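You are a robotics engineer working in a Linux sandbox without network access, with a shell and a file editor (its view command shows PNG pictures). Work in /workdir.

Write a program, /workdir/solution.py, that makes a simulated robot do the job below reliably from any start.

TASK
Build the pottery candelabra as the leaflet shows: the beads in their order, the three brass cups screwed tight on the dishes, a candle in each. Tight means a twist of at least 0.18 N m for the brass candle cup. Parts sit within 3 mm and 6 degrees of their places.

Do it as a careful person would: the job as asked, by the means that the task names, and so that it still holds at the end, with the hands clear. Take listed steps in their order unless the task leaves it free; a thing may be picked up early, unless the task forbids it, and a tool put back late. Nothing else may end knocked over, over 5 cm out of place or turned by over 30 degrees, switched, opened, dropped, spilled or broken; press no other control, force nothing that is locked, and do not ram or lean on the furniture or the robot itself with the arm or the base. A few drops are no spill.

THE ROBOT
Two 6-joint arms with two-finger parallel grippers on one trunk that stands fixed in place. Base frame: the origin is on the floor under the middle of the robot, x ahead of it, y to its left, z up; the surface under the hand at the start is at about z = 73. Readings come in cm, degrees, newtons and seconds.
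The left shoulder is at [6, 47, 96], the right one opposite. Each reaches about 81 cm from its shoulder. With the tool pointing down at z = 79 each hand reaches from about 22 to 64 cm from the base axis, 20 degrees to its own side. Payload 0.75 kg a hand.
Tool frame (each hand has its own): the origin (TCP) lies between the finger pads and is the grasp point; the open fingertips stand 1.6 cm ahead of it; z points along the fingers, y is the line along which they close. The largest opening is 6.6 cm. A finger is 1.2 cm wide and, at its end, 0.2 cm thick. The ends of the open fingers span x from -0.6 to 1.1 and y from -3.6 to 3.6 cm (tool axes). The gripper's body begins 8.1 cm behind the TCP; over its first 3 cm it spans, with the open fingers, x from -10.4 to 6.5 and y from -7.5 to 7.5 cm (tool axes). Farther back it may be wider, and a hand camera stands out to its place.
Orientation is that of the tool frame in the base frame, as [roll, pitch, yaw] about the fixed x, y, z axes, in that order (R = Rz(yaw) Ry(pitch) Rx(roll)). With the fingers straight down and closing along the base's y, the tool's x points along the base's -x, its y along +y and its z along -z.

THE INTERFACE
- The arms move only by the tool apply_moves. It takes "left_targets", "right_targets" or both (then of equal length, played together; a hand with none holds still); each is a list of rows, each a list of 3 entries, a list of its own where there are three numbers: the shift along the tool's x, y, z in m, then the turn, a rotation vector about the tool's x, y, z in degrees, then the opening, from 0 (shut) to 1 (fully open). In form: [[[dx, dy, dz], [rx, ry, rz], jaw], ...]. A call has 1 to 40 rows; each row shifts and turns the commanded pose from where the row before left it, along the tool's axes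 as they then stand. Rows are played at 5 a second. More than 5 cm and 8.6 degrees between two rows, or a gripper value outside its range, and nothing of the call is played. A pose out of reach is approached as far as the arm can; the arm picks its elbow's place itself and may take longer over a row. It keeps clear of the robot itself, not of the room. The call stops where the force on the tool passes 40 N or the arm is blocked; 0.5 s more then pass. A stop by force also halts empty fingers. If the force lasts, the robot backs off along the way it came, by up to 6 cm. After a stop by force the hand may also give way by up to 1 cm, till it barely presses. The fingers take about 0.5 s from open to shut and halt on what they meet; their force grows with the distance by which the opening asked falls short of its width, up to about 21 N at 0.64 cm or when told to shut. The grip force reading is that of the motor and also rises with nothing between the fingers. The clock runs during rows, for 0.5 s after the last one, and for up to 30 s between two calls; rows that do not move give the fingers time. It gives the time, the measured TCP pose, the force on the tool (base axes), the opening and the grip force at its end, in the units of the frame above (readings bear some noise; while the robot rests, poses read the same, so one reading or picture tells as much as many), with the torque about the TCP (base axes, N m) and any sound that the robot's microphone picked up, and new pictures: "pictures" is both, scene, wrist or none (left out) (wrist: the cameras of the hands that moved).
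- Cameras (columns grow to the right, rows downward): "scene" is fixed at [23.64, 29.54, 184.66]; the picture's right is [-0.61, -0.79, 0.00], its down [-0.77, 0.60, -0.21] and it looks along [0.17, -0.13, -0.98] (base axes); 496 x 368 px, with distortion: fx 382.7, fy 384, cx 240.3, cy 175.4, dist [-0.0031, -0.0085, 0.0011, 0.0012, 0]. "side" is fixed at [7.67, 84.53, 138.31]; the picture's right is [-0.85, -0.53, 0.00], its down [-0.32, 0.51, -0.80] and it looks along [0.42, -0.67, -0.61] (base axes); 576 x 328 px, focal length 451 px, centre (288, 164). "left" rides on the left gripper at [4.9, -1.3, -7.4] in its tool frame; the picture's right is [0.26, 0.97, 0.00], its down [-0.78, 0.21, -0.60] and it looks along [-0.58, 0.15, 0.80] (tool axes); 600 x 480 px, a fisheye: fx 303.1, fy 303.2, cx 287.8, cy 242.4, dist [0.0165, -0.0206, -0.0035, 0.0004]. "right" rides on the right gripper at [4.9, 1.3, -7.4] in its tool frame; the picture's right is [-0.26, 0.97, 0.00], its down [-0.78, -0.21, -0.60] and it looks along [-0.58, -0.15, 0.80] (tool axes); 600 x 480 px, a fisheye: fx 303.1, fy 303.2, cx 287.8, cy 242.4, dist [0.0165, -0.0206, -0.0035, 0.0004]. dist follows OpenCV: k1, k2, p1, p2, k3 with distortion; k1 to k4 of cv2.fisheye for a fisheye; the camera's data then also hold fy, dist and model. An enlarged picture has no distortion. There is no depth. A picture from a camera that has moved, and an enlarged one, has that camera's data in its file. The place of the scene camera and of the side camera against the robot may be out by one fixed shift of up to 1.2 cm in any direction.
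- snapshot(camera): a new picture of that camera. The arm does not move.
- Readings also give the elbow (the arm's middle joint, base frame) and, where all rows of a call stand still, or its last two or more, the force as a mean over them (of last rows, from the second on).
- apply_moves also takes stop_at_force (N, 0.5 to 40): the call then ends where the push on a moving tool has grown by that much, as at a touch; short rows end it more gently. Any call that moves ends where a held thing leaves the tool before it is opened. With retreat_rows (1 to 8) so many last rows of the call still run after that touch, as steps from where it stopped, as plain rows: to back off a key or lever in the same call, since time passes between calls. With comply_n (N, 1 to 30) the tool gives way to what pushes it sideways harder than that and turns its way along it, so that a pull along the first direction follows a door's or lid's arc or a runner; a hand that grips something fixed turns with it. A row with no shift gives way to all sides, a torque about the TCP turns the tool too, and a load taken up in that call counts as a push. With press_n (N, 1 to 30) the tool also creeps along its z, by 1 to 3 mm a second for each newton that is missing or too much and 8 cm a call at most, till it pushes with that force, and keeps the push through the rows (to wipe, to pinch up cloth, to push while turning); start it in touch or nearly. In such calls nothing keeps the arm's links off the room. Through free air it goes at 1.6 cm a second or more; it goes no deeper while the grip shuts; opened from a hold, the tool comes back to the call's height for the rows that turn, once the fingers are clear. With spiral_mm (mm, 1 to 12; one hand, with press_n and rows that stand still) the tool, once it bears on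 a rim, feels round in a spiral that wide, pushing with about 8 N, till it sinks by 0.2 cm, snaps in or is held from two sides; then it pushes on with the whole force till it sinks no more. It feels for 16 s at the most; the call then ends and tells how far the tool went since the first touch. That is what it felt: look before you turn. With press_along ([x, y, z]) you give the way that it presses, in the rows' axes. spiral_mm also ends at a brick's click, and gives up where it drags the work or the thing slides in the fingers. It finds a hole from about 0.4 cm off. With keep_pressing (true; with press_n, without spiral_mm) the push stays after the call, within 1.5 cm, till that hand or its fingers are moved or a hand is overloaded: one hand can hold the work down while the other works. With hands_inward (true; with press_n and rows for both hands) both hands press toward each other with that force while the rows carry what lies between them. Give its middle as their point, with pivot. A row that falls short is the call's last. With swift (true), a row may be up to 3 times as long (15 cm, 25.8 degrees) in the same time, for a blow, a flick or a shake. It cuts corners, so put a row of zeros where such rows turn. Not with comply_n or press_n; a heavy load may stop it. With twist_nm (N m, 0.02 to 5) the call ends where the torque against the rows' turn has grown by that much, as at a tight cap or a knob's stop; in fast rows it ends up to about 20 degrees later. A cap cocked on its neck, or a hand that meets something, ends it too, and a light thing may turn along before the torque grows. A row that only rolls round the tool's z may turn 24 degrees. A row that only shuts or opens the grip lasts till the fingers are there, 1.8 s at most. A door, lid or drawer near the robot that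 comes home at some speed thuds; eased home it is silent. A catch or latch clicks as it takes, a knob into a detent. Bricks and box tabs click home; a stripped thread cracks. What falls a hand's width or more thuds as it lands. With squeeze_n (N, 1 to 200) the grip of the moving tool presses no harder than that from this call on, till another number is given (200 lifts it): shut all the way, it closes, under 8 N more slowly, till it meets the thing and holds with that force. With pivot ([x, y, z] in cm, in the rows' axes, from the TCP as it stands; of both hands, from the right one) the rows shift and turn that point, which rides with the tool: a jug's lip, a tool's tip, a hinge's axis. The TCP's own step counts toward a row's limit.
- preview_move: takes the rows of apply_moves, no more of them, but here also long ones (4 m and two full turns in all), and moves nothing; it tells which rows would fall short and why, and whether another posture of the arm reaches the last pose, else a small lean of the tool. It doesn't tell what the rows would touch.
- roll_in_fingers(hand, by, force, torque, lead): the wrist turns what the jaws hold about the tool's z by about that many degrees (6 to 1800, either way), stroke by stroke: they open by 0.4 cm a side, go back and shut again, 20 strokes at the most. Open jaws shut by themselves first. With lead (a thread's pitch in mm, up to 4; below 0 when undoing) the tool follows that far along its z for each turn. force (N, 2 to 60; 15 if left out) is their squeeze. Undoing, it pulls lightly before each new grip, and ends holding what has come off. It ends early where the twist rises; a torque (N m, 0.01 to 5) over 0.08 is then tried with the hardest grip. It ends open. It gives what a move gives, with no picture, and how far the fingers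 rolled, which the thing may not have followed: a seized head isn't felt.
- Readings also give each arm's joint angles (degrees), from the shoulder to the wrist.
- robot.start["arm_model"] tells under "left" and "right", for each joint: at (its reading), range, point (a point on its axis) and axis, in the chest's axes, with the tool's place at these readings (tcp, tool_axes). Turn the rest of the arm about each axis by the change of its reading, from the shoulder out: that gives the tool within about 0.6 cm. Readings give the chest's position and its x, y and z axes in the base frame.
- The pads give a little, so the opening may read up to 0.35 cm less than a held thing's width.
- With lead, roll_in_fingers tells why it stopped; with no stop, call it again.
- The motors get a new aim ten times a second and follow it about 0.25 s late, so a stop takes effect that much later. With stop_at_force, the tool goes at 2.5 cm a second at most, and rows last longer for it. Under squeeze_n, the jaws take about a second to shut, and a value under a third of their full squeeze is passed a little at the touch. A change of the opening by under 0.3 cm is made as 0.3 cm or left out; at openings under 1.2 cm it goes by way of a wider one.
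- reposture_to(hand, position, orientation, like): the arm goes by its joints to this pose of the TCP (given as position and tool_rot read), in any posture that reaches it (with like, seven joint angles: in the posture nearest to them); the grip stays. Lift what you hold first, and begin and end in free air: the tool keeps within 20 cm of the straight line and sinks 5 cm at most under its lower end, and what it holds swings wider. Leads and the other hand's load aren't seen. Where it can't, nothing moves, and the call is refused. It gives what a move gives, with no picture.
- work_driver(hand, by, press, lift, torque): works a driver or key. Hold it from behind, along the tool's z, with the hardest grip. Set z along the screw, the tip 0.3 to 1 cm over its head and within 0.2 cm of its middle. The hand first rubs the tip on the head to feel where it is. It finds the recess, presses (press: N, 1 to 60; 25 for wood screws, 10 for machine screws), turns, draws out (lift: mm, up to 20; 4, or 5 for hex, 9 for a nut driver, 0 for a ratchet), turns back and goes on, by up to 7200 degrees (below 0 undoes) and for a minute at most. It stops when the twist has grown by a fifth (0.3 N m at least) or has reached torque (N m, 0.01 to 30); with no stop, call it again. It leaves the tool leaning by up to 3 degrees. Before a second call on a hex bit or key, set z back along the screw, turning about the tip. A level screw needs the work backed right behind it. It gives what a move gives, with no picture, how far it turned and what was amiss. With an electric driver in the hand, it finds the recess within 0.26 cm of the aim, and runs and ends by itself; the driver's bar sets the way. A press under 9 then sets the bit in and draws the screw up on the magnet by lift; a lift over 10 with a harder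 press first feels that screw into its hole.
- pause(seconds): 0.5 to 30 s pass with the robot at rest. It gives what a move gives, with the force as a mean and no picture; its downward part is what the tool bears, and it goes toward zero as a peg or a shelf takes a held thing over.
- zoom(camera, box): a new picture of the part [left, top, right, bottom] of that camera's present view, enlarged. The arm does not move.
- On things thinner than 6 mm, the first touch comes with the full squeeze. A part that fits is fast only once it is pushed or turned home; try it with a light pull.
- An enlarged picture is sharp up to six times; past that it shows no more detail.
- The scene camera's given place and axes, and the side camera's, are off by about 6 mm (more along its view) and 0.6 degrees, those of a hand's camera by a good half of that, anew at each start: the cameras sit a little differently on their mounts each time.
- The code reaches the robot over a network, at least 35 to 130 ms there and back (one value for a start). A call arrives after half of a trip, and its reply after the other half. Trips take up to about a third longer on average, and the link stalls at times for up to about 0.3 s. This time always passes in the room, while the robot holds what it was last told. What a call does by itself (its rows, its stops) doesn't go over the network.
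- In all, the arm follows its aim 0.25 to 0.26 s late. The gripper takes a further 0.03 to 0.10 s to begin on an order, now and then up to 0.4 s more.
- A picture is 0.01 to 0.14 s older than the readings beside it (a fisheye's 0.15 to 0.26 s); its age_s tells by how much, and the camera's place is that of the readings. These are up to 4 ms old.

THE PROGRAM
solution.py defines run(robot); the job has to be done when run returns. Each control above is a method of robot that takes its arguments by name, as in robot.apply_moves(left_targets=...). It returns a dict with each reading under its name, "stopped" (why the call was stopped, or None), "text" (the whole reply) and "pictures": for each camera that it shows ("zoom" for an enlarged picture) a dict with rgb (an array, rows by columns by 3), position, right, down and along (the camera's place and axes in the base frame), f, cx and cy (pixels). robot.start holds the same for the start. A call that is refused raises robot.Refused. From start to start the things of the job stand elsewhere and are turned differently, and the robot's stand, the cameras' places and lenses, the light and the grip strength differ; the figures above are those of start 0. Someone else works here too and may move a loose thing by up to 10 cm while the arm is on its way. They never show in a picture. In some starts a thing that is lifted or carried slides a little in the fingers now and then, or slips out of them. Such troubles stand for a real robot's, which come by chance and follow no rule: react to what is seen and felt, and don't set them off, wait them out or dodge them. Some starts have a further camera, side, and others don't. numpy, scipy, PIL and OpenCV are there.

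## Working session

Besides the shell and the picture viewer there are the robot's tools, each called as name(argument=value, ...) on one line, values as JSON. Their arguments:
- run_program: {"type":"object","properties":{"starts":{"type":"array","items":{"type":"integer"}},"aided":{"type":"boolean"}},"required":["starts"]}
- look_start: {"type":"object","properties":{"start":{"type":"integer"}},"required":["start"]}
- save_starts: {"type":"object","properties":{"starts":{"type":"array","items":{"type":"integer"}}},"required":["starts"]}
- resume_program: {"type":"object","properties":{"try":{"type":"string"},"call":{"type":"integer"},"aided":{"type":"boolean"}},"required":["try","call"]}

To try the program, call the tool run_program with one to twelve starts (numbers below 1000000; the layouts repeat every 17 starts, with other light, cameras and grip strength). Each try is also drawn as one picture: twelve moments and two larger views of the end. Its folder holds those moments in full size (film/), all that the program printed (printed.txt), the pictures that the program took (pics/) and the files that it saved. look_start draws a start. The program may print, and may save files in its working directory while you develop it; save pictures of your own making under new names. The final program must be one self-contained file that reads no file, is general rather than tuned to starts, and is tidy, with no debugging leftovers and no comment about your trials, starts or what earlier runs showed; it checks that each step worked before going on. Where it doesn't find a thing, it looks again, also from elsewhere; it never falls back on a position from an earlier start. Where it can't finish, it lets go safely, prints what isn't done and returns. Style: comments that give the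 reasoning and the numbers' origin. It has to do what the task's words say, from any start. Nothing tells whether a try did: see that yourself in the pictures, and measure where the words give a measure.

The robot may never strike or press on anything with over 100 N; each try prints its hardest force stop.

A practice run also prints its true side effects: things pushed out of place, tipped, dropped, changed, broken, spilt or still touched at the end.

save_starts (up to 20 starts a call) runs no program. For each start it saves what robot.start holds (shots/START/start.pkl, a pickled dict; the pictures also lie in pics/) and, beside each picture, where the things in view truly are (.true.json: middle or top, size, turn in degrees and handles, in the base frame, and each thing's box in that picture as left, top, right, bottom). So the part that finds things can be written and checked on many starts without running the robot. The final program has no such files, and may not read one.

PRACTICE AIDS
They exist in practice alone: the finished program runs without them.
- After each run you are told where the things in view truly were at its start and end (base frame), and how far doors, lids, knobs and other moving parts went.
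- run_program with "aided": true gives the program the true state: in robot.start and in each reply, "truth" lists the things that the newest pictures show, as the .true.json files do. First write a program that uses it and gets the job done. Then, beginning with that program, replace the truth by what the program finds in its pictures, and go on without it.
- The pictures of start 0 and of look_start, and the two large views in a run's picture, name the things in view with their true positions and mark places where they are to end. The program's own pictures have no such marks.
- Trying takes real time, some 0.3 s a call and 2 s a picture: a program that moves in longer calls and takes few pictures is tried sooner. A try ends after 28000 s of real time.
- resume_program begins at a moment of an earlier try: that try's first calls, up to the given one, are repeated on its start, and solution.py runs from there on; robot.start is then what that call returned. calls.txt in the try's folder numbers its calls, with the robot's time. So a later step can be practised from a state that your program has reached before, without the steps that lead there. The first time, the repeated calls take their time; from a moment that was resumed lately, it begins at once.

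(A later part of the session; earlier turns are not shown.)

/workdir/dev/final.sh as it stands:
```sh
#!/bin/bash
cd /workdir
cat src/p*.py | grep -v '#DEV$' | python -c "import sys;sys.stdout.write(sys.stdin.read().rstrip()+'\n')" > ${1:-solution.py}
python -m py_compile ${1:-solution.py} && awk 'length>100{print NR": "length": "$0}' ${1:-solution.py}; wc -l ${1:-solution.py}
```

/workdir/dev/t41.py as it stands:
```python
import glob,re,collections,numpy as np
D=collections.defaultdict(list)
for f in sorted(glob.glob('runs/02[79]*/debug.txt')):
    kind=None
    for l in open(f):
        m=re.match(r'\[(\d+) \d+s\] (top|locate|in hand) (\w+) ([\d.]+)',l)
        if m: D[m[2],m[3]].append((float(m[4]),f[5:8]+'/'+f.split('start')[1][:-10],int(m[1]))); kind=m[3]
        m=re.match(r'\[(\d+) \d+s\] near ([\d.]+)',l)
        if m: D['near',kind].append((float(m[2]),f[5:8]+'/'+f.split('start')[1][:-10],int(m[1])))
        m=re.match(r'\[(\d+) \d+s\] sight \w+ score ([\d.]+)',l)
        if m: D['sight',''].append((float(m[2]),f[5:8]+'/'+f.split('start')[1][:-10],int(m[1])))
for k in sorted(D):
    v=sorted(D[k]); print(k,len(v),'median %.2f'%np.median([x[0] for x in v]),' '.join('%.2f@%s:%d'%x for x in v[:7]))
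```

```bash
cd /workdir; sed -i "s#runs/02\[79\]\*#runs/035*#" dev/t41.py; python dev/t41.py | cut -c1-150; echo; grep -h "jolt" runs/035_*/debug.txt | awk '{d=$5-$4; if (d>0.03) print}' | head -30; grep -c jolt runs/035_*/debug.txt | paste -s; for s in 5101 5103; do echo == $s; grep -v "  follow" runs/035_start$s/debug.txt | grep -B16 -m1 TROUBLE | cut -c1-170; done
```

```text
('in hand', 'ball') 121 median 0.79 0.62@035/5104:110 0.63@035/5104:107 0.63@035/5104:109 0.65@035/5107:112 0.67@035/5101:129 0.67@035/5107:113 0.71@0
('in hand', 'barrel') 37 median 0.81 0.71@035/5110:255 0.72@035/5106:242 0.73@035/5106:240 0.74@035/5106:241 0.75@035/5101:270 0.75@035/5107:255 0.75@
('in hand', 'candle') 122 median 0.74 0.49@035/5106:602 0.52@035/5127:518 0.53@035/5106:603 0.56@035/5116:525 0.56@035/5127:499 0.58@035/5102:582 0.58
('in hand', 'cup') 154 median 0.87 0.60@035/5105:398 0.68@035/5103:433 0.68@035/5104:399 0.68@035/5106:452 0.71@035/5114:384 0.72@035/5104:398 0.72@03
('in hand', 'diamond') 80 median 0.84 0.75@035/5112:75 0.77@035/5101:76 0.77@035/5102:69 0.77@035/5114:92 0.78@035/5101:77 0.78@035/5106:59 0.78@035/5
('in hand', 'disc') 112 median 0.81 0.57@035/5112:175 0.58@035/5112:176 0.69@035/5105:247 0.70@035/5110:186 0.70@035/5112:174 0.71@035/5106:193 0.72@0
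('in hand', 'dish') 109 median 0.74 0.55@035/5102:318 0.58@035/5101:291 0.61@035/5101:290 0.61@035/5101:292 0.63@035/5105:334 0.64@035/5102:285 0.65@0
('locate', 'ball') 39 median 0.82 0.73@035/5106:143 0.75@035/5102:147 0.75@035/5107:133 0.76@035/5101:122 0.76@035/5103:149 0.76@035/5106:123 0.77@035
('locate', 'barrel') 12 median 0.77 0.74@035/5103:237 0.74@035/5104:245 0.74@035/5127:219 0.75@035/5106:234 0.75@035/5114:241 0.76@035/5112:236 0.77@0
('locate', 'candle') 42 median 0.85 0.66@035/5101:533 0.69@035/5112:569 0.71@035/5107:519 0.73@035/5102:527 0.74@035/5106:574 0.74@035/5112:540 0.75@0
('locate', 'cup') 58 median 0.85 0.60@035/5112:397 0.66@035/5106:446 0.69@035/5104:392 0.71@035/5103:426 0.72@035/5102:444 0.72@035/5103:496 0.74@035/
('locate', 'diamond') 32 median 0.81 0.73@035/5110:38 0.74@035/5104:46 0.74@035/5106:50 0.75@035/5101:46 0.75@035/5104:69 0.75@035/5104:81 0.77@035/51
('locate', 'disc') 41 median 0.86 0.69@035/5112:168 0.73@035/5102:208 0.73@035/5106:209 0.76@035/5127:174 0.77@035/5110:178 0.77@035/5112:188 0.80@035
('locate', 'dish') 39 median 0.71 0.49@035/5103:279 0.56@035/5101:283 0.61@035/5102:253 0.62@035/5102:277 0.66@035/5114:306 0.67@035/5106:276 0.67@035
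('near', 'ball') 39 median 0.80 0.12@035/5101:166 0.38@035/5105:135 0.61@035/5106:144 0.71@035/5114:106 0.72@035/5103:150 0.72@035/5127:81 0.73@035/51
('near', 'barrel') 12 median 0.77 0.72@035/5112:237 0.73@035/5101:264 0.73@035/5107:249 0.74@035/5106:235 0.76@035/5110:250 0.77@035/5102:231 0.77@035
('near', 'candle') 42 median 0.75 0.66@035/5101:578 0.67@035/5106:596 0.67@035/5127:491 0.68@035/5101:534 0.70@035/5107:520 0.71@035/5101:555 0.71@035
('near', 'cup') 55 median 0.83 0.11@035/5116:383 0.60@035/5106:447 0.60@035/5112:398 0.67@035/5103:427 0.68@035/5114:444 0.71@035/5110:394 0.71@035/51
('near', 'diamond') 29 median 0.82 0.14@035/5107:72 0.73@035/5106:51 0.75@035/5110:39 0.76@035/5104:82 0.79@035/5102:62 0.79@035/5104:70 0.79@035/5127
('near', 'disc') 38 median 0.88 0.63@035/5101:203 0.70@035/5112:169 0.78@035/5114:219 0.79@035/5102:209 0.80@035/5110:179 0.81@035/5106:210 0.81@035/5
('near', 'dish') 37 median 0.75 0.18@035/5105:48 0.51@035/5101:284 0.60@035/5102:312 0.66@035/5102:254 0.68@035/5112:283 0.69@035/5102:278 0.69@035/51
('sight', '') 966 median 0.77 0.56@035/5112:322 0.57@035/5106:594 0.59@035/5106:581 0.60@035/5103:319 0.60@035/5103:320 0.60@035/5106:582 0.60@035/511
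('top', 'ball') 36 median 0.72 0.56@035/5106:166 0.64@035/5102:124 0.66@035/5103:111 0.66@035/5104:121 0.67@035/5101:141 0.68@035/5104:179 0.69@035/51
('top', 'barrel') 12 median 0.72 0.64@035/5110:271 0.67@035/5127:237 0.71@035/5107:267 0.71@035/5116:241 0.72@035/5101:282 0.72@035/5114:260 0.73@035/
('top', 'candle') 60 median 0.70 0.54@035/5110:582 0.55@035/5106:641 0.59@035/5127:533 0.62@035/5103:652 0.62@035/5110:581 0.62@035/5112:630 0.62@035/
('top', 'cup') 148 median 0.81 0.66@035/5110:388 0.67@035/5106:572 0.68@035/5102:441 0.70@035/5106:373 0.71@035/5112:538 0.72@035/5101:457 0.73@035/51
('top', 'diamond') 24 median 0.77 0.68@035/5103:89 0.71@035/5102:81 0.72@035/5112:64 0.73@035/5110:82 0.75@035/5106:98 0.75@035/5110:60 0.76@035/5104:
('top', 'disc') 36 median 0.78 0.60@035/5116:173 0.66@035/5101:220 0.67@035/5106:186 0.67@035/5112:187 0.67@035/5114:194 0.69@035/5106:206 0.72@035/51
('top', 'dish') 118 median 0.77 0.52@035/5116:285 0.57@035/5102:296 0.57@035/5112:301 0.58@035/5105:348 0.58@035/5106:318 0.58@035/5107:311 0.59@035/5

[652 1105s] jolt 0.64 0.69 [ 0.    0.02 -0.02] [-0.05  0.44 -0.4 ]
[556 1066s] jolt 0.65 0.73 [ 0.02  0.05 -0.03] [ 1.1  -0.15  0.7 ]
[418 747s] jolt 0.64 0.67 [-0.02  0.02  0.04] [ 0.43 -0.32  0.21]
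[467 842s] jolt 0.52 0.70 [-0.01  0.    0.  ] [-0.92  1.44  0.54]
[345 609s] jolt 0.65 0.68 [ 0.02 -0.08  0.09] [-0.42 -0.42 -0.23]
[578 1030s] jolt 0.64 0.79 [-0.06 -0.07  0.02] [-1.66  0.75 -0.94]
[602 1072s] jolt 0.64 0.73 [ 0.14  0.14 -0.  ] [ 0.82 -0.76 -1.31]
[537 983s] jolt 0.58 0.79 [-0.01  0.12 -0.05] [ 0.34  1.59 -0.45]
[499 916s] jolt 0.58 0.71 [-0.08 -0.08 -0.09] [-1.25  0.44 -0.19]
runs/035_start5101/debug.txt:0	runs/035_start5102/debug.txt:2	runs/035_start5103/debug.txt:4	runs/035_start5104/debug.txt:5	runs/035_start5105/debug.txt:0	runs/035_start5106/debug.txt:16	runs/035_start5107/debug.txt:0	runs/035_start5110/debug.txt:0	runs/035_start5112/debug.txt:14	runs/035_start5114/debug.txt:3	runs/035_start5116/debug.txt:0	runs/035_start5127/debug.txt:1
== 5101
[97 196s] mount cost 1.8 lean 42 [  45.99   58.38   60.62   41.53   77.89 -120.1 ]
[98 200s] in hand ball 0.72 [0.2  0.02 0.86] [ 0.06  0.02 -0.07] turn [ 0.84  1.04 -0.77] gap 3.66
[98 200s] sight left score 0.79 len 102 doubt 0.22 [-0.14 -0.18  0.03  0.16  0.27  0.17]
[99 202s] in hand ball 0.76 [0.23 0.02 0.8 ] [ 0.03  0.02 -0.06] turn [-0.68 -7.96  0.48] gap 3.66
[99 202s] sight left score 0.80 len 103 doubt 0.18 [-0.1  -0.02  0.03  0.05  0.15  0.11]
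[99 202s] mount cost 1.5 lean 36 [ 73.71  48.4   78.38 -43.83  57.12 108.81]
[100 210s] in hand ball 0.71 [0.2  0.03 0.88] [-0.03  0.03  0.09] turn [-0.13  6.67  0.1 ] gap 3.66
[100 210s] sight left score 0.78 len 122 doubt 0.21 [ 0.15  0.03  0.01  0.11 -0.02 -0.19]
[100 210s] mount cost 1.8 lean 42 [  46.3    58.45   60.24   41.35   77.84 -119.7 ]
[101 217s] in hand ball 0.71 [0.24 0.01 0.87] [ 0.04  0.01 -0.01] turn [ 0.4   1.34 -0.37] gap 3.66
[101 217s] sight left score 0.79 len 103 doubt 0.17 [-0.09 -0.05  0.04 -0.03  0.15  0.08]
[102 218s] in hand ball 0.73 [0.27 0.02 0.8 ] [ 0.03  0.02 -0.07] turn [-0.24 -7.87  0.15] gap 3.66
[102 218s] sight left score 0.80 len 101 doubt 0.16 [-0.09 -0.02  0.04 -0.01  0.13  0.02]
[102 218s] mount cost 1.4 lean 36 [ 73.72  48.54  78.03 -43.84  57.39 108.66]
[103 226s] in hand ball 0.73 [0.24 0.03 0.89] [-0.03  0.03  0.09] turn [-0.63  6.75  0.47] gap 3.66
[103 226s] sight left score 0.78 len 123 doubt 0.19 [ 0.12 -0.04  0.04 -0.03 -0.05 -0.12]
[103 226s] TROUBLE the ball does not stay put in the fingers
== 5103
[265 465s] sight left score 0.72 len 166 doubt 0.20 [ 0.03 -0.03 -0.02 -0.09 -0.02  0.1 ]
[266 466s]     thread [-0.01  0.03  0.92] 0 [0.0, -1.0, 1.0]
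[267 467s]     thread [-0.03  0.03  0.68] 0 [-0.3, 0.1, 0.7]
[268 468s]     thread [-0.02 -0.06  0.46] 0 [0.1, -0.4, 0.9]
[269 468s]     thread [ 0.   -0.08  0.28] 0 [0.5, -0.2, 1.2]
[270 469s]     thread [ 0.1  -0.03 -0.04] 0 [-0.1, -0.6, 0.0]
[271 470s]     thread [ 0.12  0.05 -0.35] 0 [-0.3, 0.5, 0.6]
[272 471s]     thread [ 0.11  0.04 -0.65] 0 [-0.1, -1.4, 1.4]
[272 471s] entered True
[273 471s] down [-0.14  0.07 -1.22] -1.35 [0.4, -0.3, 2.1]
[276 476s] sight left score 0.75 len 183 doubt 0.35 [ 0.04 -0.    0.06  0.12 -0.08  0.19]
[276 476s] top dish 0.64 len 54 [-0.07  0.02  0.04] tilt 0.3
[276 476s] checkpoint
[276 476s] ===== put a dish on rod 3
[276 476s] grasp right dish [ 59.79 -44.15  73.5 ] cost 3.1 lean 35 [  -9.66   55.77   68.09   39.49   64.27 -112.97]
[279 485s] locate dish 0.49 len 51 [ 60.71 -43.26  73.66] [0.92 0.88 0.16] axis [0.01 0.   1.  ] [1.8  1.76 1.55 1.5  1.49 1.34]
[279 485s] TROUBLE the dish is not where it was seen
```

```bash
cd /workdir && cp -r src dev/src_035 && bash dev/final.sh; python dev/lint.py solution.py; wc -l solution.py; grep -n "DEV\|pickle\|open(" solution.py | head; sed -n 1,80p solution.py
```

```text
2112 solution.py
unused globals set()
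undefined top self
undefined top index
unused in hides {'eye'}
unused attrs set()
2112 solution.py
"""Build the pottery candelabra: thread the beads and dishes, screw on the cups, set the candles.

Lengths are in cm and angles in degrees.  A pose is a pair (position, rotation matrix).
"""
from functools import partial
from itertools import combinations, product

import cv2
import numpy as np

UP = np.array([0.0, 0.0, 1.0])


class Trouble(Exception):
    """A step did not work; the message says which."""


# ------------------------------------------------------------------------------------ geometry

def unit(v):
    v = np.asarray(v, float)
    return v / np.maximum(np.linalg.norm(v, axis=-1, keepdims=True), 1e-12)


def norm(v):
    return np.linalg.norm(v, axis=-1)


def angle(a, b):
    return np.degrees(np.arccos(np.clip((unit(a) * unit(b)).sum(-1), -1, 1)))


def turn(vector):
    """Rotation matrix of a rotation vector."""
    return cv2.Rodrigues(np.radians(np.array(vector, float)))[0]


def turn_vector(R):
    """Rotation vector of a rotation matrix, exact for small angles too."""
    skew = np.array([R[2, 1] - R[1, 2], R[0, 2] - R[2, 0], R[1, 0] - R[0, 1]]) / 2
    return unit(skew) * np.degrees(np.arctan2(norm(skew), (np.trace(R) - 1) / 2))


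def about(axis, degrees):
    """Rotation matrices about the x (0), y (1) or z (2) axis, for one angle or many."""
    a = np.radians(degrees)
    i, j = (axis + 1) % 3, (axis + 2) % 3
    R = np.zeros(np.shape(a) + (3, 3))
    R[..., axis, axis] = 1
    R[..., i, i] = R[..., j, j] = np.cos(a)
    R[..., j, i], R[..., i, j] = np.sin(a), -np.sin(a)
    return R


def frame(z):
    """Some rotation matrix whose third column lies along z."""
    z = unit(z)
    y = unit(np.cross(z, np.eye(3)[np.abs(z).argmin()]))
    return np.c_[np.cross(y, z), y, z]


def swing(a, b):
    """The shortest rotation that takes direction a to direction b."""
    return turn(unit(np.cross(a, b)) * angle(a, b))


def across(v, axis):
    """The part of v at right angles to the unit vector axis."""
    return v - (v @ axis) * axis


# -------------------------------------------------------------------------------------- shapes

CIRCLE = about(2, np.arange(64) * 360 / 64)[:, :, 0]


def silhouette(cloud, eye, axis=None):
    """The points of a convex cloud that form its outline as seen from eye."""
    X = (cloud - eye) @ frame(cloud.mean(0) - eye if axis is None else axis)
    flat = (1000 * X[:, :2] / np.maximum(X[:, 2:], 0.05)).astype(np.float32)
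```

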